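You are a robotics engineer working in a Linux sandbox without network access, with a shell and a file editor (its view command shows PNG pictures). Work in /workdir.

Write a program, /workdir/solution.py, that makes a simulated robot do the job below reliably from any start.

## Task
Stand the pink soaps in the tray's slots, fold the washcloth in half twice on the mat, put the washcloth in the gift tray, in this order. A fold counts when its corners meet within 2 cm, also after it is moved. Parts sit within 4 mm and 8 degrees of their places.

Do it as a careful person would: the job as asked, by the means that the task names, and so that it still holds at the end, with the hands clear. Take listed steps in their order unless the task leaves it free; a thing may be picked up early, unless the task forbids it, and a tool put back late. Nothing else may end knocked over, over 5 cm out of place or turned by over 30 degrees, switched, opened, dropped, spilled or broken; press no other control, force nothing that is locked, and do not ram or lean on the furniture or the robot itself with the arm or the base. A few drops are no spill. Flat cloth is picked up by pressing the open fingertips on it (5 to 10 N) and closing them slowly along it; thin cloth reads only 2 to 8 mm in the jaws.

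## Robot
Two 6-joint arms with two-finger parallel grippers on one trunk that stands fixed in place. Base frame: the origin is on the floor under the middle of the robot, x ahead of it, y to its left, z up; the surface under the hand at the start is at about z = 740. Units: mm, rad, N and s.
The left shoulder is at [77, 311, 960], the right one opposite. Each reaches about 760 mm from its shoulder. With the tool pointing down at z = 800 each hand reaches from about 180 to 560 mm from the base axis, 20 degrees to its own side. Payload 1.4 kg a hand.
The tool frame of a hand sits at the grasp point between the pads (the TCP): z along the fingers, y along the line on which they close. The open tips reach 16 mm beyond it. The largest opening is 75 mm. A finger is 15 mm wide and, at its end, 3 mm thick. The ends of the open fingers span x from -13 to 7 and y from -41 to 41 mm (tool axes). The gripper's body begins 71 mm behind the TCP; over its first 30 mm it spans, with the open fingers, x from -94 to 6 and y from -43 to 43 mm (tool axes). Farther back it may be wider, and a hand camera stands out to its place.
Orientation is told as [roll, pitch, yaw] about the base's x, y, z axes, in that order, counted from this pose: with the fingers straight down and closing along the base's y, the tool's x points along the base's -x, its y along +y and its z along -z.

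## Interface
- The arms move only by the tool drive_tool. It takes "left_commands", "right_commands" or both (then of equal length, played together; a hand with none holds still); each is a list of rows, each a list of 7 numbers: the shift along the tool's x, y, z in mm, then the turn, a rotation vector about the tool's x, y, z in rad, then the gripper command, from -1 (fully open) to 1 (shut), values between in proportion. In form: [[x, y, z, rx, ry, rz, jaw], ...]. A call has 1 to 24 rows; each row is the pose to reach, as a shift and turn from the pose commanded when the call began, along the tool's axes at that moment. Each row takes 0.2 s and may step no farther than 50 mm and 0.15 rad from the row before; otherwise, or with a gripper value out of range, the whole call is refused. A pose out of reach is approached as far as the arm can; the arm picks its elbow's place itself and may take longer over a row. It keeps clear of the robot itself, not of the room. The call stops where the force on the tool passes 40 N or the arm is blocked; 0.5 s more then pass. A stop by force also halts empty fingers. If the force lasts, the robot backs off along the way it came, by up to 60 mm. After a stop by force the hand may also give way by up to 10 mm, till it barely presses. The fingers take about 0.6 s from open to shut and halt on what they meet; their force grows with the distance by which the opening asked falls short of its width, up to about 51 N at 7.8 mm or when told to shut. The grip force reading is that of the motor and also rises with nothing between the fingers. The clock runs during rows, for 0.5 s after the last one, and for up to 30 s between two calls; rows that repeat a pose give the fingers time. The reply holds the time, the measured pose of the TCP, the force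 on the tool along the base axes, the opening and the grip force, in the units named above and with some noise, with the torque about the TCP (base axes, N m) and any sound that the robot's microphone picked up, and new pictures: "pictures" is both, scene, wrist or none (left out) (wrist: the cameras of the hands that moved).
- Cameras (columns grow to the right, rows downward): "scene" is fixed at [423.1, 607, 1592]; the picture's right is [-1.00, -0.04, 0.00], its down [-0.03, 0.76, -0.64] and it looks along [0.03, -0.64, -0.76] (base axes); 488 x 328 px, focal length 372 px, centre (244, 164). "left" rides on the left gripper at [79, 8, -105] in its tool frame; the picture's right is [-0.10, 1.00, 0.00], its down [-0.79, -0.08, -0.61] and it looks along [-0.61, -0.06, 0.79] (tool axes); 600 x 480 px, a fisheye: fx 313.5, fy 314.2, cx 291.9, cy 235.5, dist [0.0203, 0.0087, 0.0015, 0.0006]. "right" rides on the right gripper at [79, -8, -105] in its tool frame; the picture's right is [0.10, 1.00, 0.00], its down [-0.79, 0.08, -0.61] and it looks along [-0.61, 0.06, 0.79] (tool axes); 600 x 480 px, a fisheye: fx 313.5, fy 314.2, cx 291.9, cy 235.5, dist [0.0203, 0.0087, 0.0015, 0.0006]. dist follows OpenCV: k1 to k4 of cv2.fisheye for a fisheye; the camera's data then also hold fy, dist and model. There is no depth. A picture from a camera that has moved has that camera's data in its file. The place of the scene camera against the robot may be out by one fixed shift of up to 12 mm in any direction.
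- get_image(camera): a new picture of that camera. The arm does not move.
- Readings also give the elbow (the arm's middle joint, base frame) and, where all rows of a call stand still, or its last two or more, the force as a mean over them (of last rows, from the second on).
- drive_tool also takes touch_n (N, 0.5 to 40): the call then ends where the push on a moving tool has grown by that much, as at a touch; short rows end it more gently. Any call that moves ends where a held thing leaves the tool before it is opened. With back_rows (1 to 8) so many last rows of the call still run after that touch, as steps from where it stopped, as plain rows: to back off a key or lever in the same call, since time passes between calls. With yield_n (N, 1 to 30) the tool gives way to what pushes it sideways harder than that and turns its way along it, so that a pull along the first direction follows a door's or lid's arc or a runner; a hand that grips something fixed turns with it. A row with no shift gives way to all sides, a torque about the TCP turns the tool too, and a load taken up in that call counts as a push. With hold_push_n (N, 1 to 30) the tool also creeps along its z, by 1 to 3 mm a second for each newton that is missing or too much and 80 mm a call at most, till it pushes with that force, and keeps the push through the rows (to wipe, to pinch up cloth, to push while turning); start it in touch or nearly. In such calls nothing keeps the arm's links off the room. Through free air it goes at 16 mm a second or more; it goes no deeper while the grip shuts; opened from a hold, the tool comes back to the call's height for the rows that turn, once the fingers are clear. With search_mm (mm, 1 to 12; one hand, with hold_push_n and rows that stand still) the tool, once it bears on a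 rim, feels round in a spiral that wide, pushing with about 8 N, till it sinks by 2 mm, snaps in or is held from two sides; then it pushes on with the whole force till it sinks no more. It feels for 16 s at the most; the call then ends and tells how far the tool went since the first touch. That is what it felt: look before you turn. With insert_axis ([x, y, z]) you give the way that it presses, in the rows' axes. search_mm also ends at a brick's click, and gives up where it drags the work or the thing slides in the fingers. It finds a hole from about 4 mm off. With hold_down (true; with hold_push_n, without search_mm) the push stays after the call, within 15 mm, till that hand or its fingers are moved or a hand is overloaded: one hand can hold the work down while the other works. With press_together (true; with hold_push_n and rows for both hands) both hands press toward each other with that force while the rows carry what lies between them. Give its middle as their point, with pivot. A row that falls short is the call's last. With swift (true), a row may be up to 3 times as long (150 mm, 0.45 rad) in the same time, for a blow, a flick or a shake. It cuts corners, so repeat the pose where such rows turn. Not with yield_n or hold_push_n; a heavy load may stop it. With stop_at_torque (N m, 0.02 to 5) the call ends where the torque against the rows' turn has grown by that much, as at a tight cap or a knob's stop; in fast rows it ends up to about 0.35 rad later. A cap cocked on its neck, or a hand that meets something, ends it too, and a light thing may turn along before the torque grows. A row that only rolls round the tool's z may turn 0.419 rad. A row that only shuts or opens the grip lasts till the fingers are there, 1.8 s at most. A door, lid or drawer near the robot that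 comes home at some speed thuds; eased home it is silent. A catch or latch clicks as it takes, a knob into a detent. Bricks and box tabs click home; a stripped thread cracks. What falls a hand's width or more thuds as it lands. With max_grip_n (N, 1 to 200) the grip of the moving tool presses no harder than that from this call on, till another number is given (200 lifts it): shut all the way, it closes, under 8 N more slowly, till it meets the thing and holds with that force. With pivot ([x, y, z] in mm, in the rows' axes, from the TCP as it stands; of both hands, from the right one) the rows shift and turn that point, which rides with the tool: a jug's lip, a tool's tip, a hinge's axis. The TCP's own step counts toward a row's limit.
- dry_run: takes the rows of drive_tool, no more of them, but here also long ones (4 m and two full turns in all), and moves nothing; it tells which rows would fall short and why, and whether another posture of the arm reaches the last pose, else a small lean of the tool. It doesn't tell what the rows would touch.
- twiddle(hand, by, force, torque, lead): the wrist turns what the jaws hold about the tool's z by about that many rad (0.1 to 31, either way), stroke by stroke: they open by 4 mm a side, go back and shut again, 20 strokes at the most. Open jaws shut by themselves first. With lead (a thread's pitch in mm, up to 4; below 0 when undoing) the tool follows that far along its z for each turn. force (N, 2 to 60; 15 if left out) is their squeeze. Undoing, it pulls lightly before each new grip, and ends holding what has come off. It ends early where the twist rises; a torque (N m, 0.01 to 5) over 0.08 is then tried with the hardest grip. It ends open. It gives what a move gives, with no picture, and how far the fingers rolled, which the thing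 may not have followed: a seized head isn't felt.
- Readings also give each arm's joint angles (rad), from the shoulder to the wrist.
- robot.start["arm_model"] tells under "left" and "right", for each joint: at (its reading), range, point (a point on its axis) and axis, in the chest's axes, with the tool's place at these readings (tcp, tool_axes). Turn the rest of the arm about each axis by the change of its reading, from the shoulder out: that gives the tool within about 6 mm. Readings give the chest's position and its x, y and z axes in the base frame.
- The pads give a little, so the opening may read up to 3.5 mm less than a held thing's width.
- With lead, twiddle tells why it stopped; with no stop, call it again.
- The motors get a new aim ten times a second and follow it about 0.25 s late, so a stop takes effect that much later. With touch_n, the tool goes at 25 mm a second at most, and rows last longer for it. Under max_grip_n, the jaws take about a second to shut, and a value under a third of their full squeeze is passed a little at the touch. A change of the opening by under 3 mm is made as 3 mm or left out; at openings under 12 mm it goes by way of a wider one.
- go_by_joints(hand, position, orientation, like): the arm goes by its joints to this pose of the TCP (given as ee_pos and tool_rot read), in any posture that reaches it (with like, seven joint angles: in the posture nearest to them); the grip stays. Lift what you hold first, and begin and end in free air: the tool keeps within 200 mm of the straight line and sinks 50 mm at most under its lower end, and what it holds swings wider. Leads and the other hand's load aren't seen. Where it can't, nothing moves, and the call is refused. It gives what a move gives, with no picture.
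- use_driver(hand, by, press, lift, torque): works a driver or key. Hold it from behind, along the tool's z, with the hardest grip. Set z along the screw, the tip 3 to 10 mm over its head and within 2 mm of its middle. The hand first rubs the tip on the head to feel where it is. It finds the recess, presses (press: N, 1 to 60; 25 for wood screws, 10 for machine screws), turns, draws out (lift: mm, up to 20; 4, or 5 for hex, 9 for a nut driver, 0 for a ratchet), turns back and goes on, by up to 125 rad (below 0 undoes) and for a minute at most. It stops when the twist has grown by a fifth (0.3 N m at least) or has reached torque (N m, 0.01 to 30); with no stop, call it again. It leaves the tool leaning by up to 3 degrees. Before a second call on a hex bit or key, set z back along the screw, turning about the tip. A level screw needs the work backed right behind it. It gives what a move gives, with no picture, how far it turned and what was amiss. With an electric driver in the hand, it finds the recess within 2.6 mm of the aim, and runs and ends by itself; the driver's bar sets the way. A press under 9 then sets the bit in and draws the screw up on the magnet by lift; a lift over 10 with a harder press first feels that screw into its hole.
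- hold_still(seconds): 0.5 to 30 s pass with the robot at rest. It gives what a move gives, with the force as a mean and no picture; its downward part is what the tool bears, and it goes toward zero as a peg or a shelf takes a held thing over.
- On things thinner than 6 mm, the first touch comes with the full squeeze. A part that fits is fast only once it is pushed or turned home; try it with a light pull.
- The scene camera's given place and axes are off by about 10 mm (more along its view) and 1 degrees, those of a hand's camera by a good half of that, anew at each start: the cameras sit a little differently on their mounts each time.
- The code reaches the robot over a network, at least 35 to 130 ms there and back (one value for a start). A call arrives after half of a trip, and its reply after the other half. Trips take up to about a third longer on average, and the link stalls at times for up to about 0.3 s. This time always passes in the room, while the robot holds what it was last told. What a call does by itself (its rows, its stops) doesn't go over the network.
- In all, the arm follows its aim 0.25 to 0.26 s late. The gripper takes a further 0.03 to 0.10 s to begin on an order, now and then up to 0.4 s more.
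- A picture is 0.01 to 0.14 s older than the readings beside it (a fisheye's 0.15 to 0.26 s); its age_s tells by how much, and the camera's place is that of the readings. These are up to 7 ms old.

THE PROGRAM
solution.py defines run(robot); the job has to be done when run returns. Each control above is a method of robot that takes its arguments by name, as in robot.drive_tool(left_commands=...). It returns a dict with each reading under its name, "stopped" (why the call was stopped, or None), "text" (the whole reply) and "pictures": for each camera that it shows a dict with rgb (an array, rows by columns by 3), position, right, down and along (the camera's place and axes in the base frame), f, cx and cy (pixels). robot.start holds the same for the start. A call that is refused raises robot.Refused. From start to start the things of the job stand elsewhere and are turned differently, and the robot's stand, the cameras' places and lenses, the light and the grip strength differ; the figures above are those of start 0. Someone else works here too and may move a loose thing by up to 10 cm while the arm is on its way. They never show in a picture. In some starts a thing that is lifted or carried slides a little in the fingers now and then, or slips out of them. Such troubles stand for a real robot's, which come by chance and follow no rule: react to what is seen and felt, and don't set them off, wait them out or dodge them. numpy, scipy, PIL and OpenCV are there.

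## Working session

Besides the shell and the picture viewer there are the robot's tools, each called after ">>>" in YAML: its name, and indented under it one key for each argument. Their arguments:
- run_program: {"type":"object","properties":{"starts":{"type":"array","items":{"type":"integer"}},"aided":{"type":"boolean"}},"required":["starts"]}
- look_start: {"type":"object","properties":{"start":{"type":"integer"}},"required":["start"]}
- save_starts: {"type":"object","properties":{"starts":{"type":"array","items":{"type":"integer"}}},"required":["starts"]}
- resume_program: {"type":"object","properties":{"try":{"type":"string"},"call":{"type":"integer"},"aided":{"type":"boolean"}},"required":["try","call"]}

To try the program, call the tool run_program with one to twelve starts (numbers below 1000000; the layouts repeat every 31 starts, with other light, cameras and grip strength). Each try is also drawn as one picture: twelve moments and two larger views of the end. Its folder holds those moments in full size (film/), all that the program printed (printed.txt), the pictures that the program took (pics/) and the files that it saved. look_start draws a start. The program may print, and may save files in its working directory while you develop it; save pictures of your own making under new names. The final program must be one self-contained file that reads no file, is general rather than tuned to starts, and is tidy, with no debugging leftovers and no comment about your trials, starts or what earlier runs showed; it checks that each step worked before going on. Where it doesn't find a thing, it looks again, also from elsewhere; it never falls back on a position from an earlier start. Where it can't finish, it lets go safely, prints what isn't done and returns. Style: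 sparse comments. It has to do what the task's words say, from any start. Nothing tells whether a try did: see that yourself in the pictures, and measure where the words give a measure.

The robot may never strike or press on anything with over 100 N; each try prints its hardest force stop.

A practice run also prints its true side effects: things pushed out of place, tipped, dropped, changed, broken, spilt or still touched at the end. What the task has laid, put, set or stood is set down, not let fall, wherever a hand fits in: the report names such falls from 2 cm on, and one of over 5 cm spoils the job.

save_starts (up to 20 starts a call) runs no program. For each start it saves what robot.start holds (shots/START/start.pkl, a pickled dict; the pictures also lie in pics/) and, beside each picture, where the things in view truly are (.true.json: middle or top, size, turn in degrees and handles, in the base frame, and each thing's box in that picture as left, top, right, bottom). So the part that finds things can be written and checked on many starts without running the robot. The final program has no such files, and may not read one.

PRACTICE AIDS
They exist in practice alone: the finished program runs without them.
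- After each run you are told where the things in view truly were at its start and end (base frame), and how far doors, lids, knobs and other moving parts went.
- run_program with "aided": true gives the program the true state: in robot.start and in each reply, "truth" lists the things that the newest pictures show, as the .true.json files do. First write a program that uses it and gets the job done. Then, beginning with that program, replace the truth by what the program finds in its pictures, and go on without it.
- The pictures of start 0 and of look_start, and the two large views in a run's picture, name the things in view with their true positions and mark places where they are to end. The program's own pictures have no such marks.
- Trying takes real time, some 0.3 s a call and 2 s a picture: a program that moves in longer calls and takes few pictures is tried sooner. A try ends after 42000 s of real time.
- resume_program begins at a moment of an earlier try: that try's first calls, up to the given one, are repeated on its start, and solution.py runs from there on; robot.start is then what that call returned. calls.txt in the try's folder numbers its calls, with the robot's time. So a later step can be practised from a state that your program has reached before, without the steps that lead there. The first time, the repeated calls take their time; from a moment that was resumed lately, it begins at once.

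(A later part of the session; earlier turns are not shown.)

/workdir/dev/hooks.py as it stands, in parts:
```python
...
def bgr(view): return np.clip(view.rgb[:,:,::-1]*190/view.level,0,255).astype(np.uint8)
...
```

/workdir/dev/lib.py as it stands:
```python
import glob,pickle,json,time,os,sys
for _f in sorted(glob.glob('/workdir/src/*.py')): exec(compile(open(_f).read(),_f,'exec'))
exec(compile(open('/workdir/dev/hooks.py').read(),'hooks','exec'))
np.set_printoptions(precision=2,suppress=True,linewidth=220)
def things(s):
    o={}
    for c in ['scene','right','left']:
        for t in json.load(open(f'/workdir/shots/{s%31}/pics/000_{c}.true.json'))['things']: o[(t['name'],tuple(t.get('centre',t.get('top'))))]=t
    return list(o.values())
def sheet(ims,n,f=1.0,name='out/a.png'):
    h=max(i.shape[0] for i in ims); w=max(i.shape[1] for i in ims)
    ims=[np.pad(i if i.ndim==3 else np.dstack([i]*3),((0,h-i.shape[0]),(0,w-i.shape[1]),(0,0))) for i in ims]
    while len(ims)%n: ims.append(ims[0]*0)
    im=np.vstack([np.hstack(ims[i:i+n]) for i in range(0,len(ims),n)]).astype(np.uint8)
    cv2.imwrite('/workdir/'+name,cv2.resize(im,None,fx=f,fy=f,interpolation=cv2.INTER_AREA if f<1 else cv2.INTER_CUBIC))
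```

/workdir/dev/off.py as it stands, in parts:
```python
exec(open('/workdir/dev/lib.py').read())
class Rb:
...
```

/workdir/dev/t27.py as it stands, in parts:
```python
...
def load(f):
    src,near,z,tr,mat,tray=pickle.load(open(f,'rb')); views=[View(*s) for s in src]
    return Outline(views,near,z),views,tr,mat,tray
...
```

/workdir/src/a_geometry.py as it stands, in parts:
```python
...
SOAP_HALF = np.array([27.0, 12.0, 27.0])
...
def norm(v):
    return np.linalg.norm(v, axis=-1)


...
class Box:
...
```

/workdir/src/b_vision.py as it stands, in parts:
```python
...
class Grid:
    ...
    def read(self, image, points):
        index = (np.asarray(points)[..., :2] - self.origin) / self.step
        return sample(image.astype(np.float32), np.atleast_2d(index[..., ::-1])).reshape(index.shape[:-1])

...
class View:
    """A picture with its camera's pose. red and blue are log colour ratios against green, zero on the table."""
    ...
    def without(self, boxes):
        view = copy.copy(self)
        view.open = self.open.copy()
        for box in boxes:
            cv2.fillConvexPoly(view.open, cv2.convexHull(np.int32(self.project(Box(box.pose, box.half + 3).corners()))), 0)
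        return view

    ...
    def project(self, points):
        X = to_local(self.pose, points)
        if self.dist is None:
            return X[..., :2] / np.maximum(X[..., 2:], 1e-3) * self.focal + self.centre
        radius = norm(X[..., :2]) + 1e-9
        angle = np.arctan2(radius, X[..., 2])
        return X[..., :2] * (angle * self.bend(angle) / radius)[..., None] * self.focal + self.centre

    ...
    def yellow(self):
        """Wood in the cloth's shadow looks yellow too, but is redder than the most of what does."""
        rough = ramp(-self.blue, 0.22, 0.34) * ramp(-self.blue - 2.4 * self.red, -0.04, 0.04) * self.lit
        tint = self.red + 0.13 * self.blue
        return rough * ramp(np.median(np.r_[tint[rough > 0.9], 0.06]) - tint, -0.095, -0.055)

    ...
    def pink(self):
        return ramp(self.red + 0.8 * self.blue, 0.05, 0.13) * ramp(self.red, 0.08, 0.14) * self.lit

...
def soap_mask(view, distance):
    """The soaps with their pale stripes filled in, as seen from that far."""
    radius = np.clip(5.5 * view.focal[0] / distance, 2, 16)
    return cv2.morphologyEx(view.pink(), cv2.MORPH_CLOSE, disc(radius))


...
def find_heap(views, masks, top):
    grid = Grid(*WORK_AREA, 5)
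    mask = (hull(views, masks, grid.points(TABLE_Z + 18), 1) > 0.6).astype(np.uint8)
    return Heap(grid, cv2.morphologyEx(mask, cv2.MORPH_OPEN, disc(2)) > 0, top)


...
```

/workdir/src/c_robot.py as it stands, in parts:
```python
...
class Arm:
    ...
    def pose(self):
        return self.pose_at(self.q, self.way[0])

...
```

>>> run_program:
  starts: [0,3,12,21]
  aided: true

```text
start 0: the program ran to its end; ended at 1688 s after 920 calls; force stops 0; side effects: gift soap3 on the floor; picture: runs/076_start0/film.png
truly, at the start (base frame, mm): gift tray middle [533.0, -296.0, 756.0], turned -12.0 degrees; guest soap middle [344.0, 283.0, 767.0], turned -115.0 degrees; guest soap middle [536.0, 206.0, 767.0], turned -7.0 degrees; guest soap middle [369.0, 190.0, 767.0], turned -35.0 degrees; guest soap middle [522.0, 152.0, 767.0], turned 161.0 degrees; washcloth middle [441.0, -27.0, 760.0], its own corners [[454.0, -25.0, 745.0], [529.0, -109.0, 745.0], [321.0, -20.0, 745.0], [446.0, 112.0, 746.0]], 40% lying open; mat top [488.0, -40.0, 742.0], turned -90.0 degrees; gift tray top [500.0, -289.0, 746.0], turned -12.0 degrees; brown mailer right front ear middle [369.0, 433.0, 741.0], turned to -0.0 degrees (shut 90.0, open 0.0); brown mailer front wall middle [368.0, 540.0, 741.0], turned to 0.0 degrees (shut 90.0, open 0.0); brown mailer right outer wall middle [447.0, 424.0, 741.0], turned to -0.0 degrees (shut 90.0, open 0.0); brown mailer right wall top middle [447.0, 393.0, 741.0], turned to -0.0 degrees (shut 90.0, open 0.0); brown mailer middle [447.0, 540.0, 741.0], turned -90.0 degrees; brown mailer right inner wall middle [447.0, 363.0, 741.0], turned to -0.0 degrees (shut 90.0, open 0.0); brown mailer left front ear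 middle [369.0, 647.0, 741.0], turned to -0.0 degrees (shut 90.0, open 0.0); banded soap bar middle [448.0, 270.0, 755.0], turned -4.0 degrees
truly, at the end (base frame, mm): gift tray middle [532.0, -296.0, 756.0], turned -12.0 degrees; guest soap middle [552.0, -299.0, 758.0], turned 134.0 degrees; guest soap middle [640.0, -243.0, 774.0], turned -12.0 degrees; guest soap middle [629.0, -291.0, 773.0], turned -13.0 degrees; guest soap middle [216.0, 346.0, 27.0], turned 177.0 degrees; washcloth middle [441.0, -28.0, 760.0], its own corners [[454.0, -25.0, 745.0], [534.0, -102.0, 745.0], [321.0, -20.0, 745.0], [446.0, 112.0, 746.0]], 41% lying open; mat top [488.0, -40.0, 742.0], turned -90.0 degrees; gift tray top [499.0, -289.0, 746.0], turned -12.0 degrees; brown mailer right front ear middle [369.0, 433.0, 741.0], turned to -0.0 degrees (shut 90.0, open 0.0); brown mailer front wall middle [368.0, 540.0, 741.0], turned to 0.0 degrees (shut 90.0, open 0.0); brown mailer right wall top middle [447.0, 393.0, 741.0], turned to -0.0 degrees (shut 90.0, open 0.0); brown mailer right inner wall middle [447.0, 363.0, 741.0], turned to -0.0 degrees (shut 90.0, open 0.0); brown mailer right outer wall middle [447.0, 424.0, 741.0], turned to -0.0 degrees (shut 90.0, open 0.0); banded soap bar middle [448.0, 270.0, 755.0], turned -4.0 degrees; brown mailer middle [447.0, 540.0, 741.0], turned -90.0 degrees; brown mailer right back ear middle [525.0, 433.0, 741.0], turned to 0.0 degrees (shut 90.0, open 0.0)
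truly, parts that move: brown mailer right front ear turns from 90 (shut) to 0 (open) degrees: -0 at the start, -0 to -0 on the way, -0 at the end; brown mailer front wall turns from 90 (shut) to 0 (open) degrees: 0 at the start, 0 to 0 on the way, 0 at the end; brown mailer right outer wall turns from 90 (shut) to 0 (open) degrees: -0 at the start, -0 to -0 on the way, -0 at the end; brown mailer right wall top turns from 90 (shut) to 0 (open) degrees: -0 at the start, -0 to -0 on the way, -0 at the end; brown mailer right inner wall turns from 90 (shut) to 0 (open) degrees: -0 at the start, -0 to -0 on the way, -0 at the end; brown mailer left front ear turns from 90 (shut) to 0 (open) degrees: -0 at the start, -0 to -0 on the way, -0 at the end; brown mailer right back ear turns from 90 (shut) to 0 (open) degrees: 0 at the start, 0 to 0 on the way, 0 at the end; brown mailer right lid wing turns from 90 (shut) to 0 (open) degrees: 0 at the start, 0 to 0 on the way, 0 at the end

start 3: the program ran to its end; ended at 1887 s after 1012 calls; force stops 0; side effects: gift soap1 is still touched; picture: runs/076_start3/film.png
truly, at the start (base frame, mm): gift tray middle [546.0, -293.0, 756.0], turned 122.0 degrees; guest soap middle [399.0, 190.0, 767.0], turned -114.0 degrees; guest soap middle [522.0, 168.0, 767.0], turned 6.0 degrees; guest soap middle [677.0, 191.0, 767.0], turned -10.0 degrees; guest soap middle [602.0, 160.0, 767.0], turned 48.0 degrees; washcloth middle [441.0, -27.0, 760.0], its own corners [[454.0, -25.0, 745.0], [529.0, -109.0, 745.0], [321.0, -20.0, 745.0], [446.0, 112.0, 746.0]], 40% lying open; mat top [488.0, -40.0, 742.0], turned -90.0 degrees; gift tray top [564.0, -321.0, 746.0], turned 122.0 degrees; brown mailer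 right front ear middle [369.0, 433.0, 741.0], turned to -0.0 degrees (shut 90.0, open 0.0); brown mailer front wall middle [368.0, 540.0, 741.0], turned to 0.0 degrees (shut 90.0, open 0.0); brown mailer right outer wall middle [447.0, 424.0, 741.0], turned to -0.0 degrees (shut 90.0, open 0.0); brown mailer right wall top middle [447.0, 393.0, 741.0], turned to -0.0 degrees (shut 90.0, open 0.0); brown mailer middle [447.0, 540.0, 741.0], turned -90.0 degrees; brown mailer right inner wall middle [447.0, 363.0, 741.0], turned to -0.0 degrees (shut 90.0, open 0.0); brown mailer left front ear middle [369.0, 647.0, 741.0], turned to -0.0 degrees (shut 90.0, open 0.0); banded soap bar middle [448.0, 270.0, 755.0], turned -4.0 degrees
truly, at the end (base frame, mm): gift tray middle [486.0, -295.0, 756.0], turned 118.0 degrees; guest soap middle [463.0, -201.0, 774.0], turned 90.0 degrees; guest soap middle [269.0, -320.0, 983.0], turned -6.0 degrees; guest soap middle [507.0, -177.0, 774.0], turned 118.0 degrees; guest soap middle [485.0, -270.0, 759.0], turned 11.0 degrees; washcloth middle [431.0, -27.0, 758.0], its own corners [[454.0, -25.0, 745.0], [507.0, -127.0, 745.0], [321.0, -20.0, 745.0], [441.0, 115.0, 746.0]], 41% lying open; mat top [488.0, -40.0, 742.0], turned -90.0 degrees; gift tray top [502.0, -325.0, 746.0], turned 118.0 degrees; brown mailer right front ear middle [369.0, 433.0, 741.0], turned to -0.0 degrees (shut 90.0, open 0.0); brown mailer front wall middle [368.0, 540.0, 741.0], turned to 0.0 degrees (shut 90.0, open 0.0); brown mailer right wall top middle [447.0, 393.0, 741.0], turned to -0.0 degrees (shut 90.0, open 0.0); brown mailer right inner wall middle [447.0, 363.0, 741.0], turned to -0.0 degrees (shut 90.0, open 0.0); brown mailer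 right outer wall middle [447.0, 424.0, 741.0], turned to -0.0 degrees (shut 90.0, open 0.0); banded soap bar middle [448.0, 270.0, 755.0], turned -4.0 degrees; brown mailer middle [447.0, 540.0, 741.0], turned -90.0 degrees; brown mailer right back ear middle [525.0, 433.0, 741.0], turned to 0.0 degrees (shut 90.0, open 0.0)
truly, parts that move: brown mailer right front ear turns from 90 (shut) to 0 (open) degrees: -0 at the start, -0 to -0 on the way, -0 at the end; brown mailer front wall turns from 90 (shut) to 0 (open) degrees: 0 at the start, 0 to 0 on the way, 0 at the end; brown mailer right outer wall turns from 90 (shut) to 0 (open) degrees: -0 at the start, -0 to -0 on the way, -0 at the end; brown mailer right wall top turns from 90 (shut) to 0 (open) degrees: -0 at the start, -0 to -0 on the way, -0 at the end; brown mailer right inner wall turns from 90 (shut) to 0 (open) degrees: -0 at the start, -0 to -0 on the way, -0 at the end; brown mailer left front ear turns from 90 (shut) to 0 (open) degrees: -0 at the start, -0 to -0 on the way, -0 at the end; brown mailer right back ear turns from 90 (shut) to 0 (open) degrees: 0 at the start, 0 to 0 on the way, 0 at the end; brown mailer right lid wing turns from 90 (shut) to 0 (open) degrees: 0 at the start, 0 to 0 on the way, 0 at the end

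start 12: the program ran to its end; ended at 1711 s after 822 calls; force stops 0; side effects: gift soap0 on the floor; picture: runs/076_start12/film.png
truly, at the start (base frame, mm): gift tray middle [487.0, -245.0, 756.0], turned -56.0 degrees; guest soap middle [476.0, 225.0, 767.0], turned -62.0 degrees; guest soap middle [287.0, 261.0, 767.0], turned -153.0 degrees; guest soap middle [384.0, 237.0, 767.0], turned 102.0 degrees; guest soap middle [602.0, 255.0, 767.0], turned -176.0 degrees; washcloth middle [353.0, 13.0, 761.0], its own corners [[392.0, 32.0, 745.0], [428.0, -75.0, 745.0], [241.0, 7.0, 744.0], [354.0, 163.0, 746.0]], 37% lying open; mat top [438.0, 10.0, 742.0], turned -90.0 degrees; gift tray top [468.0, -217.0, 747.0], turned -56.0 degrees; banded soap bar middle [398.0, 320.0, 755.0], turned -4.0 degrees; brown mailer right inner wall middle [397.0, 413.0, 741.0], turned to -0.0 degrees (shut 90.0, open 0.0); brown mailer right wall top middle [397.0, 443.0, 741.0], turned to -0.0 degrees (shut 90.0, open 0.0); brown mailer right front ear middle [319.0, 483.0, 741.0], turned to -0.0 degrees (shut 90.0, open 0.0); brown mailer right outer wall middle [397.0, 474.0, 741.0], turned to -0.0 degrees (shut 90.0, open 0.0)
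truly, at the end (base frame, mm): gift tray middle [487.0, -245.0, 757.0], turned -56.0 degrees; guest soap middle [327.0, 435.0, 12.0], turned -61.0 degrees; guest soap middle [517.0, -337.0, 772.0], turned 124.0 degrees; guest soap middle [558.0, -309.0, 772.0], turned -56.0 degrees; guest soap middle [600.0, -281.0, 772.0], turned 125.0 degrees; washcloth middle [352.0, 14.0, 760.0], its own corners [[392.0, 32.0, 745.0], [427.0, -75.0, 745.0], [235.0, -4.0, 743.0], [354.0, 164.0, 746.0]], 38% lying open; mat top [438.0, 10.0, 742.0], turned -90.0 degrees; gift tray top [468.0, -217.0, 747.0], turned -56.0 degrees; brown mailer right front ear middle [319.0, 483.0, 741.0], turned to -0.0 degrees (shut 90.0, open 0.0); banded soap bar middle [398.0, 320.0, 755.0], turned -4.0 degrees; brown mailer right inner wall middle [397.0, 413.0, 741.0], turned to -0.0 degrees (shut 90.0, open 0.0); brown mailer right wall top middle [397.0, 443.0, 741.0], turned to -0.0 degrees (shut 90.0, open 0.0); brown mailer right outer wall middle [397.0, 474.0, 741.0], turned to -0.0 degrees (shut 90.0, open 0.0); brown mailer front wall middle [318.0, 590.0, 741.0], turned to 0.0 degrees (shut 90.0, open 0.0); brown mailer right back ear middle [475.0, 483.0, 741.0], turned to 0.0 degrees (shut 90.0, open 0.0); brown mailer middle [397.0, 590.0, 741.0], turned -90.0 degrees
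truly, parts that move: brown mailer right inner wall turns from 90 (shut) to 0 (open) degrees: -0 at the start, -0 to -0 on the way, -0 at the end; brown mailer right wall top turns from 90 (shut) to 0 (open) degrees: -0 at the start, -0 to -0 on the way, -0 at the end; brown mailer right front ear turns from 90 (shut) to 0 (open) degrees: -0 at the start, -0 to -0 on the way, -0 at the end; brown mailer right outer wall turns from 90 (shut) to 0 (open) degrees: -0 at the start, -0 to -0 on the way, -0 at the end; brown mailer front wall turns from 90 (shut) to 0 (open) degrees: 0 at the start, 0 to 0 on the way, 0 at the end; brown mailer right back ear turns from 90 (shut) to 0 (open) degrees: 0 at the start, 0 to 0 on the way, 0 at the end; brown mailer right lid wing turns from 90 (shut) to 0 (open) degrees: 0 at the start, 0 to 0 on the way, 0 at the end; brown mailer back wall turns from 90 (shut) to 0 (open) degrees: -0 at the start, -0 to -0 on the way, -0 at the end

start 21: the program ran to its end; ended at 1309 s after 696 calls; force stops 0; side effects: none; picture: runs/076_start21/film.png
truly, at the start (base frame, mm): gift tray middle [303.0, -593.0, 756.0], turned -82.0 degrees; guest soap middle [545.0, -11.0, 767.0], turned -123.0 degrees; guest soap middle [542.0, -143.0, 767.0], turned 89.0 degrees; guest soap middle [602.0, -184.0, 767.0], turned -179.0 degrees; guest soap middle [692.0, -275.0, 767.0], turned -47.0 degrees; washcloth middle [415.0, -320.0, 762.0], its own corners [[443.0, -331.0, 745.0], [418.0, -439.0, 746.0], [325.0, -235.0, 745.0], [519.0, -226.0, 746.0]], 41% lying open; mat top [423.0, -338.0, 742.0], turned -135.0 degrees; gift tray top [298.0, -559.0, 746.0], turned -82.0 degrees; banded soap bar middle [614.0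, -91.0, 755.0], turned -49.0 degrees
truly, at the end (base frame, mm): gift tray middle [304.0, -593.0, 757.0], turned -82.0 degrees; guest soap middle [383.0, -676.0, 782.0], turned -82.0 degrees; guest soap middle [254.0, -697.0, 782.0], turned -82.0 degrees; guest soap middle [342.0, -682.0, 772.0], turned 98.0 degrees; guest soap middle [293.0, -689.0, 772.0], turned -82.0 degrees; washcloth middle [414.0, -319.0, 760.0], its own corners [[444.0, -332.0, 745.0], [420.0, -439.0, 747.0], [324.0, -234.0, 745.0], [521.0, -227.0, 746.0]], 43% lying open; mat top [423.0, -338.0, 742.0], turned -135.0 degrees; gift tray top [299.0, -559.0, 747.0], turned -82.0 degrees
truly, parts that move: brown mailer right inner wall turns from 90 (shut) to 0 (open) degrees: -0 at the start, -0 to -0 on the way, -0 at the end; brown mailer right wall top turns from 90 (shut) to 0 (open) degrees: -0 at the start, -0 to -0 on the way, -0 at the end; brown mailer right outer wall turns from 90 (shut) to 0 (open) degrees: -0 at the start, -0 to -0 on the way, -0 at the end; brown mailer front wall turns from 90 (shut) to 0 (open) degrees: 0 at the start, 0 to 0 on the way, 0 at the end; brown mailer right front ear turns from 90 (shut) to 0 (open) degrees: -0 at the start, -0 to -0 on the way, -0 at the end; brown mailer right back ear turns from 90 (shut) to 0 (open) degrees: 0 at the start, 0 to 0 on the way, 0 at the end; brown mailer right lid wing turns from 90 (shut) to 0 (open) degrees: 0 at the start, 0 to 0 on the way, 0 at the end; brown mailer back wall turns from 90 (shut) to 0 (open) degrees: -0 at the start, -0 to -0 on the way, -0 at the end
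```

```bash
cd /workdir; for s in 0 12; do echo == $s; grep -v "settle\|pattern\|slot cover\|heaps\|tray seen\| tray \[" runs/076_start$s/log.txt | grep -n "SURPRISE\|PICK\|PLACE\|TROUBLE\|STRAY\|DROP\|drop\|TRUE\|  !\|SITS\|gripped\|DONE" | cut -c1-190 | head -50; done
```

```text
== 0
6:[26 43s] gripped 23.50 [ 3.94 -0.4   1.95  0.12  0.38 -0.21]
8:[30 50s]   ! ['heard: thud, thud']
9:[31 51s] DROPPED
11:[38 68s] gripped 23.50 [-0.26  0.01  0.03  0.05 -0.07  0.23]
13:[43 79s] DROPPED
14:[43 79s] NO DROP
15:[45 82s] TRUE [([450.0, -297.0, 758.0], -146.0, 90), ([536.0, 206.0, 767.0], -7.0, 0), ([369.0, 190.0, 767.0], -35.0, 0), ([216.0, 346.0, 27.0], 177.0, 90)]
21:[70 126s]   STRAY [ 445.14 -295.7   787.47] [-0.46  0.72  0.52] 371 856 0.89 [0.82 0.81 0.8 ]
29:[92 167s]   STRAY [ 445.36 -298.66  757.7 ] [ 0.62  0.45 -0.64] 304 856 0.99 [0.82 0.82 0.8 ]
37:[112 196s]   STRAY [ 446.9  -297.72  757.16] [ 0.81  0.36 -0.47] 246 856 1.00 [0.82 0.82 0.8 ]
45:[132 227s]   STRAY [ 444.86 -299.39  760.73] [-0.44  0.62 -0.66] 459 856 1.00 [0.82 0.81 0.8 ]
53:[154 267s]   STRAY [ 444.63 -296.14  764.52] [-0.1  -0.99 -0.05] 202 856 0.99 [0.82 0.82 0.8 ]
54:[154 267s] PICK slot 3 2.73 left [533.71 206.14 766.45  -7.03] 24.00 15.00
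56:[162 286s] gripped 23.50 [ 0.26  0.06  0.56 -0.14  0.03 -0.03]
58:[164 288s] PLACE [ 354.52 -125.44  769.      0.  ] False
60:[170 298s] PICK slot 3 0.49 right [ 352.64 -123.15  769.      0.02] 24.00 30.00
62:[176 312s] gripped 23.50 [ 1.57 -0.1   0.62  0.22  0.11  0.01]
64:[178 315s] PLACE [ 638.05 -245.03  773.22  -12.34] True
68:[188 330s] PICK slot 2 2.63 left [366.24 191.36 766.9  -35.74] 24.00 15.00
70:[194 344s] gripped 23.50 [ 2.45 -1.45  1.92  0.19  0.43 -0.06]
72:[196 346s] PLACE [ 354.52 -125.44  769.      0.  ] False
74:[202 355s] PICK slot 2 0.39 right [ 351.19 -122.82  769.      0.05] 24.00 25.00
76:[208 370s] gripped 23.50 [ 2.22 -1.    1.31  0.28  0.29 -0.09]
78:[210 372s] PLACE [ 627.36 -293.87  772.49  -12.34] True
82:[221 389s] SURPRISE no more soaps were found
86:[248 440s]   STRAY [ 444.43 -298.56  756.15] [ 0.42 -0.59  0.69] 406 856 1.00 [0.82 0.82 0.8 ]
92:[270 476s]   STRAY [ 439.   -297.23  786.17] [-0.81 -0.58 -0.05] 242 856 0.88 [0.82 0.81 0.81]
95:[278 488s]   STRAY [ 445.97 -298.53  759.93] [-0.04 -0.    1.  ] 258 423 0.50 [0.45 0.44 0.38]
99:[290 511s]   STRAY [ 444.35 -304.69  784.1 ] [-0.59  0.81  0.05] 227 856 0.89 [0.82 0.81 0.8 ]
102:[298 523s]   STRAY [ 446.56 -298.55  758.94] [ 0.04 -0.04 -1.  ] 302 387 0.39 [0.47 0.41 0.35]
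106:[310 543s]   STRAY [ 439.59 -302.83  782.29] [ 0.78  0.52 -0.35] 234 856 0.88 [0.83 0.82 0.81]
109:[318 554s]   STRAY [ 456.15 -291.82  745.37] [ 0.81  0.53 -0.26] 267 453 0.99 [0.51 0.48 0.42]
110:[318 554s] PICK slot 1 0.45 right [ 439.59 -302.83  782.29  -56.81] 24.00 25.00
112:[323 566s] gripped 0.00 [0.66 0.82 1.45 0.08 0.13 0.01]
113:[325 570s] SURPRISE the fingers missed what they were to take
117:[351 624s]   STRAY [ 442.96 -296.9   757.19] [ 0.5  -0.76  0.42] 202 856 0.99 [0.81 0.81 0.79]
121:[366 658s]   STRAY [ 447.46 -300.16  763.14] [ 0.56 -0.53  0.64] 340 856 0.99 [0.82 0.82 0.81]
127:[386 693s]   STRAY [ 446.05 -298.37  759.05] [ 0.59  0.49 -0.64] 365 856 1.00 [0.82 0.81 0.79]
133:[406 723s]   STRAY [ 434.9  -305.48  750.17] [-0.83 -0.56 -0.04] 298 774 0.99 [0.82 0.81 0.79]
136:[414 732s]   STRAY [ 457.21 -290.21  743.99] [ 0.82  0.57 -0.05] 379 486 0.91 [0.53 0.49 0.46]
137:[414 732s] PICK slot 1 2.75 right [ 457.21 -290.21  743.99  -55.44] 54.00 0.00
139:[419 749s] gripped 53.80 [0.88 2.09 1.05 0.07 0.25 0.01]
141:[421 752s] PLACE [ 353.38 -440.44  767.    -90.  ] False
142:[423 754s] SURPRISE something lies where a soap was to be put
145:[449 801s]   STRAY [ 628.41 -274.99  784.71] [ 0.9  -0.24  0.35] 151 741 0.83 [0.83 0.82 0.78]
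148:[463 831s]   STRAY [ 626.42 -278.07  790.38] [-0.89 -0.43 -0.16] 180 800 0.73 [0.82 0.8  0.78]
151:[475 851s]   STRAY [ 624.4  -305.75  781.  ] [-0.75 -0.63  0.19] 151 789 0.88 [0.89 0.88 0.85]
154:[487 873s]   STRAY [ 629.75 -301.58  779.9 ] [-0.55 -0.83  0.09] 167 848 0.91 [0.91 0.9  0.89]
157:[501 902s]   STRAY [ 614.55 -287.81  783.72] [0.26 0.96 0.1 ] 238 731 0.94 [0.85 0.82 0.77]
160:[509 913s]   STRAY [ 631.71 -241.98  773.24] [0.25 0.97 0.06] 197 777 0.99 [0.91 0.89 0.82]
== 12
9:[81 154s] gripped 23.50 [-0.53 -2.72  2.41  0.35  0.06 -0.14]
11:[85 162s]   ! ['heard: thud, thud']
12:[86 163s] DROPPED
14:[91 172s] gripped 23.50 [ 1.82 -1.54 -0.01 -0.05 -0.03 -0.11]
16:[96 182s] DROPPED
18:[103 199s] gripped 23.50 [ 1.9   0.96  2.61 -0.01  0.26  0.2 ]
20:[109 212s] DROPPED
21:[111 214s] TRUE [([287.0, 261.0, 767.0], -153.0, 0), ([498.0, -325.0, 798.0], -45.0, 0), ([432.0, -196.0, 774.0], 87.0, 0)]
27:[138 262s]   STRAY [ 429.66 -199.13  778.05] [-1.    0.04  0.  ] 574 777 1.00 [0.83 0.82 0.82]
30:[146 271s]   STRAY [ 495.2  -327.18  802.08] [0.7  0.71 0.01] 487 774 0.90 [0.69 0.69 0.68]
36:[161 303s]   STRAY [ 430.72 -200.12  779.63] [-1.    0.04  0.01] 598 837 0.99 [0.78 0.77 0.77]
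39:[169 312s]   STRAY [ 495.71 -327.6   794.31] [ 0.72  0.7  -0.01] 320 774 0.93 [0.69 0.69 0.68]
45:[181 330s]   STRAY [ 429.02 -198.75  776.49] [ 1.   -0.04 -0.  ] 431 796 0.99 [0.82 0.81 0.81]
48:[189 339s]   STRAY [ 493.42 -324.21  795.13] [ 0.71  0.7  -0.01] 357 856 0.90 [0.63 0.62 0.61]
54:[202 364s]   STRAY [ 430.2  -198.97  776.97] [ 1.   -0.04 -0.01] 446 747 0.97 [0.79 0.78 0.78]
57:[210 373s]   STRAY [ 495.62 -327.3   800.89] [0.71 0.71 0.01] 701 856 0.91 [0.65 0.65 0.63]
63:[224 401s]   STRAY [ 428.55 -198.42  776.  ] [ 1.   -0.02 -0.01] 373 521 0.99 [0.77 0.77 0.76]
66:[232 410s]   STRAY [ 495.33 -327.87  799.3 ] [-0.71 -0.7   0.01] 590 856 0.94 [0.68 0.68 0.68]
68:[232 410s] PICK slot 3 0.58 right [ 428.55 -198.42  776.    -91.33] 54.00 25.00
70:[238 427s] gripped 53.70 [ 2.28 -0.45  2.33  0.28  0.22  0.12]
72:[240 429s] PLACE [ 600.42 -281.16  772.77  -56.17] True
76:[251 446s] PICK slot 2 0.30 right [ 495.33 -327.87  799.3   -45.26] 24.00 20.00
78:[256 459s] gripped 23.50 [ 0.92  0.76  1.32  0.12 -0.02 -0.17]
80:[258 461s] PLACE [ 558.89 -309.    773.04  -56.17] True
85:[275 485s] PICK slot 1 2.47 left [281.98 260.97 767.56  27.26] 24.00 5.00
87:[281 499s] gripped 23.50 [ 0.83 -0.95 -0.28 -0.15  0.38 -0.08]
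89:[283 502s]   ! ['stopped in row 5 (left hand): the held thing left the tool; the commanded pose is now the measured one']
90:[284 503s] SURPRISE a soap slipped out of the fingers
101:[320 582s] PICK slot 1 2.36 left [289.85 258.3  767.03  31.1 ] 24.00 0.00
103:[325 601s] gripped 23.50 [-0.58 -0.37 -0.17 -0.12  0.22 -0.01]
105:[327 603s] PLACE [443.79  65.03 769.    30.  ] False
107:[333 613s] PICK slot 1 0.30 right [442.47  68.96 769.    30.03] 24.00 20.00
109:[339 629s] gripped 23.50 [ 1.63 -0.79  3.55  0.26  0.11  0.05]
111:[341 631s] PLACE [ 517.   -337.94  774.44  -55.81] True
115:[349 642s] SURPRISE no more soaps were found
121:[386 718s] SURPRISE no more soaps were found
127:[422 798s] SURPRISE no more soaps were found
133:[459 880s] SURPRISE no more soaps were found
139:[495 958s] SURPRISE no more soaps were found
145:[531 1041s] SURPRISE no more soaps were found
151:[568 1123s] SURPRISE no more soaps were found
161:[604 1206s] SURPRISE no more soaps were found
168:[640 1290s] SURPRISE no more soaps were found
179:[675 1361s] SURPRISE no more soaps were found
193:[711 1446s] SURPRISE no more soaps were found
200:[748 1536s] SURPRISE no more soaps were found
206:[784 1612s] SURPRISE no more soaps were found
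214:[821 1704s] SURPRISE no more soaps were found
215:[821 1704s] TROUBLE no more soaps were found
```

```bash
cd /workdir; cat > dev/t77.py <<'EOF'
exec(open('/workdir/dev/lib.py').read())
ims=[]
for f in sys.argv[1:]:
    src,boxes,place,T=pickle.load(open(f,'rb'))
    views=[View(*s).without([Box(b,SOAP_HALF) for b in boxes]) for s in src]
    for v in views:
        c=np.int32(v.project(place)); m=soap_mask(v,norm(v.pose[0]-place))
        im=bgr(v); im2=np.uint8(np.dstack([m*255,v.pink()*255,255*(1-v.open)]))
        cut=lambda i:np.pad(i,((100,100),(100,100),(0,0)))[c[1]:c[1]+200,c[0]:c[0]+200]
        ims+= [np.vstack([cut(im),cut(im2)])]
sheet(ims,8)
EOF
ls runs/076_start0/*stray* | head -3; ls runs/076_start3/*stray* | head -3;  python3 dev/t77.py $(ls runs/076_start0/*stray* | head -1) $(ls runs/076_start12/*stray* | head -2) $(ls runs/076_start21/*stray* | head -1); python3 - <<'EOF'
exec(open('/workdir/dev/lib.py').read())
for S in (0,12):
    src,tray,loose=pickle.load(open(sorted(glob.glob(f'/workdir/runs/076_start{S}/*stock*'))[0],'rb'))
    views=[View(*s) for s in src]; h=find_heap(views,[v.yellow() for v in views],785)
    L,n=ndimage.label(h.mask); print([(h.grid.xy[L==i].mean(0).round().tolist(),int((L==i).sum()*25)) for i in range(1,n+1)])
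EOF
```

```text
runs/076_start0/k008_stray.pkl
runs/076_start0/k009_stray.pkl
runs/076_start0/k010_stray.pkl
runs/076_start3/k010_stray.pkl
runs/076_start3/k011_stray.pkl
runs/076_start3/k012_stray.pkl
[([423.0, -10.0], 29825)]
[([338.0, 35.0], 28050)]
```

View /workdir/out/a.png

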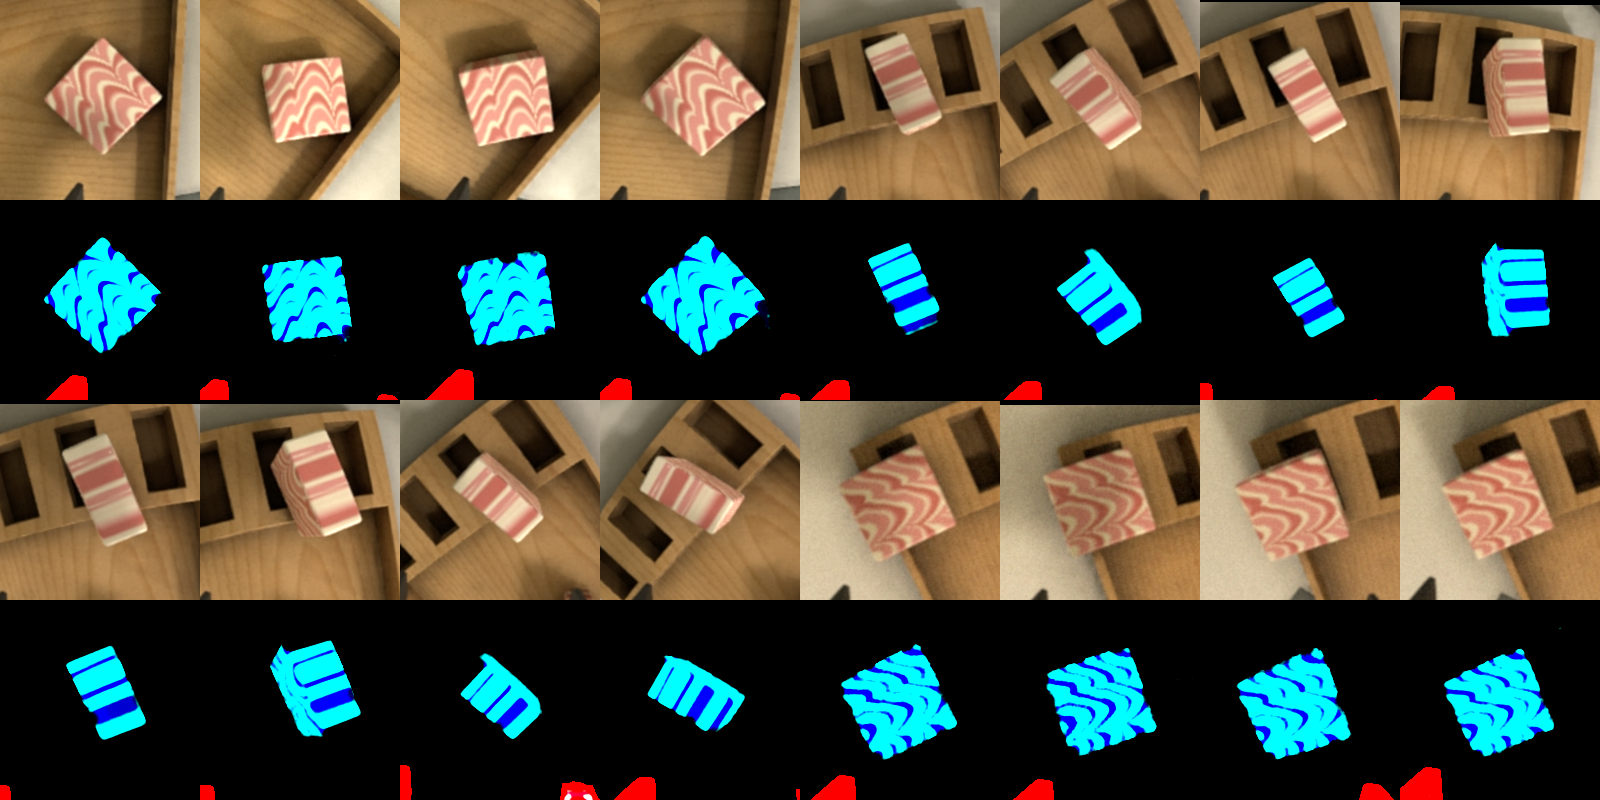

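```bash
cd /workdir; sed -n 22,34p runs/076_start0/calls.txt | cut -c1-200; grep -n "\[2[0-9] \|\[3[01] " runs/076_start0/log.txt | cut -c1-200; python3 - <<'EOF'
exec(open('/workdir/dev/lib.py').read())
for f in sorted(glob.glob('/workdir/runs/076_start0/k00[3-6]*closed*')): 
    d=pickle.load(open(f,'rb')); print(d[1:])
EOF
```

```text
22 36.6 s drive_tool
23 36.7 s get_image
24 39.0 s drive_tool
25 40.4 s drive_tool
26 42.8 s drive_tool
27 42.9 s get_image
28 45.0 s drive_tool
29 47.7 s drive_tool
30 49.7 s drive_tool
31 50.9 s drive_tool
32 54.9 s drive_tool
33 60.4 s drive_tool
34 60.5 s get_image
6:[21 30s]   soap [519.02 152.67 768.61] 160.72 True 769 1284 0.98
7:[21 30s]   soap [533.83 205.92 768.38] -6.64 True 751 1284 0.97
8:[21 30s]   soap [366.72 190.35 768.28] 144.77 True 533 992 0.94
9:[21 30s]   soap [342.67 282.85 766.89] 65.83 True 328 690 0.94
10:[21 30s] heaps [29825, 5325]
11:[23 37s] hover [-0.34 -0.23 -0.48  0.04  0.01  0.47] 178 214 0.98
12:[24 39s]    settle [-0.96  0.21 -0.26 -0.09  0.14  0.18]
13:[26 43s] gripped 23.50 [ 3.94 -0.4   1.95  0.12  0.38 -0.21]
14:[27 43s]   pattern [-1.07  0.5   0.16  0.    0.    0.  ] 0.89 3422
15:[27 43s] in hand [-0.8   0.34  0.12 -0.01 -0.03  0.18] 117
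16:[30 50s]   ! ['heard: thud, thud']
17:[31 51s] DROPPED
((array([513.66, 153.82, 785.53]), array([[-0.93,  0.32,  0.16],
       [ 0.31,  0.95, -0.06],
       [-0.17, -0.  , -0.99]])), (array([518.63, 152.57, 768.13]), array([[ 0.95,  0.32, -0.  ],
       [-0.32,  0.95, -0.  ],
       [-0.  ,  0.  ,  1.  ]])), (array([-1.56,  0.  , 20.  ]), array([[-0.98,  0.  ,  0.17],
       [ 0.  ,  1.  ,  0.  ],
       [-0.17,  0.  , -0.98]])))
((array([339.17, 278.93, 787.22]), array([[-0.29, -0.91,  0.29],
       [-0.64,  0.42,  0.65],
       [-0.71,  0.  , -0.71]])), (array([341.72, 284.56, 767.06]), array([[ 0.41, -0.91, -0.  ],
       [ 0.91,  0.41, -0.  ],
       [ 0.  ,  0.  ,  1.  ]])), (array([-6.36,  0.  , 20.  ]), array([[-0.71,  0.  ,  0.71],
       [ 0.  ,  1.  ,  0.  ],
       [-0.71,  0.  , -0.71]])))
```

```bash
cd /workdir; python3 - <<'EOF'
import glob,re,collections
C=collections.Counter(); n=0; runs=0; withslip=0
for f in sorted(glob.glob('/workdir/runs/0[3-7]*/log.txt')):
    last=None; k=0; g=0
    for l in open(f):
        m=re.match(r'\[(\d+) (\d+)s\] (.*)',l)
        if not m: continue
        if m.group(3).startswith('in hand'): last=int(m.group(1)); n+=1; g+=1
        if m.group(3).startswith('SOAPS DONE'): break
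        r=re.search(r'row (\d+).*held thing left',l)
        if r and last: C[(int(m.group(1))-last,int(r.group(1)))]+=1; k+=1
    if g>=3: runs+=1; withslip+=k>0
print(n,runs,withslip,sorted(C.items()))
EOF
for s in 3 21; do echo == $s; grep -v "settle\|pattern\|slot cover\|heaps\|tray seen\| tray \[" runs/076_start$s/log.txt | grep  "SURPRISE\|PICK\|TROUBLE\|DROP\|drop\|TRUE\|  !\|SITS\|DONE" | cut -c1-190 | head -24; done
```

```text
346 49 15 [((1, 5), 20), ((2, 5), 4), ((2, 6), 2), ((2, 8), 1), ((2, 17), 1), ((6, 4), 1), ((89, 16), 1), ((217, 6), 1)]
== 3
[32 62s] DROPPED
[45 90s] DROPPED
[55 109s] DROPPED
[57 113s] TRUE [([409.0, -4.0, 764.0], 141.0, 77), ([545.0, -350.0, 758.0], 12.0, 90), ([677.0, 191.0, 767.0], -10.0, 0), ([544.0, -268.0, 759.0], 14.0, 90)]
[99 183s] PICK slot 0 0.50 right [ 543.98 -282.62  772.3  -162.01] 54.00 15.00
[102 195s] SURPRISE a soap is no longer where it was
[159 298s] PICK slot 0 1.01 right [ 540.49 -270.5   771.39   60.01] 24.00 25.00
[161 304s] SURPRISE a soap is no longer where it was
[195 361s] PICK slot 0 0.97 right [ 531.17 -271.49  786.6   -75.36] 54.00 20.00
[202 380s] SURPRISE the fingers missed what they were to take
[237 440s] PICK slot 0 0.25 right [ 533.67 -360.17  788.45   99.56] 24.00 20.00
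[244 456s] SURPRISE the fingers missed what they were to take
[294 560s] PICK slot 0 1.09 right [ 540.78 -349.77  779.71 -166.46] 54.00 50.00
[302 582s] SURPRISE the fingers missed what they were to take
[336 639s] PICK slot 0 2.62 right [ 544.54 -268.79  782.05   23.32] 24.00 45.00
[343 656s] SURPRISE the fingers missed what they were to take
[386 724s] PICK slot 0 2.94 left [677.93 189.61 765.06 -11.13] 24.00 40.00
[400 755s] PICK slot 0 0.20 right [ 352.13 -156.45  769.     60.11] 24.00 10.00
[409 776s]   ! ['stopped in row 5 (right hand): the held thing left the tool; the commanded pose is now the measured one']
[410 778s] SURPRISE a soap slipped out of the fingers
[471 896s] PICK slot 0 2.70 right [ 389.58 -172.58  752.47   62.76] 54.00 50.00
[490 931s] PICK slot 1 0.50 right [ 542.26 -354.57  758.59   15.99] 24.00 5.00
[497 956s] SURPRISE the fingers missed what they were to take
[531 1012s] PICK slot 1 1.11 right [406.84 -13.88 753.29  43.97] 54.00 50.00
== 21
[34 64s] DROPPED
[45 85s] DROPPED
[57 111s] DROPPED
[59 114s] TRUE [([404.0, -661.0, 783.0], 99.0, 90), ([500.0, -264.0, 761.0], -53.0, 101), ([254.0, -599.0, 773.0], -163.0, 0), ([692.0, -275.0, 767.0], -47.0, 0)]
[153 262s] PICK slot 2 0.17 right [ 243.72 -603.16  777.55   17.15] 24.00 5.00
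[171 296s] PICK slot 1 0.92 right [ 396.78 -666.78  783.06  -81.28] 54.00 5.00
[173 305s] SURPRISE a soap is no longer where it was
[201 357s] PICK slot 3 1.59 right [ 384.72 -670.5   770.19  -81.77] 24.00 15.00
[206 371s] SURPRISE the fingers met something on their way down
[243 437s] PICK slot 1 2.43 right [ 396.2  -666.45  777.58  100.04] 54.00 10.00
[336 593s] SURPRISE something lies where a soap was to be put
[380 675s] PICK slot 1 2.20 right [ 494.56 -267.55  768.51  -50.31] 24.00 5.00
[385 687s] SURPRISE the fingers met something on their way down
[413 745s] PICK slot 1 3.02 right [ 686.83 -282.19  767.35  -48.18] 24.00 50.00
[429 777s] PICK slot 1 0.17 right [487.76 -88.61 767.     0.15] 24.00 5.00
[431 783s] SURPRISE a soap is no longer where it was
[466 848s] PICK slot 1 1.75 right [497.19 -77.65 761.77 -66.05] 54.00 10.00
[468 856s] SURPRISE a soap is no longer where it was
[504 927s] PICK slot 1 0.40 right [499.52 -85.2  766.99   0.42] 54.00 10.00
[522 963s] PICK slot 0 2.48 right [ 503.51 -261.29  750.98  -52.49] 24.00 45.00
[524 971s] SURPRISE a soap is no longer where it was
[552 1028s] PICK slot 0 7.33 right [ 498.75 -267.14  763.69  -52.33] 24.00 10.00
[558 1043s] SURPRISE the fingers met something on their way down
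[585 1098s] PICK slot 0 9.95 right [ 496.4  -266.58  754.97  -54.75] 24.00 5.00
```

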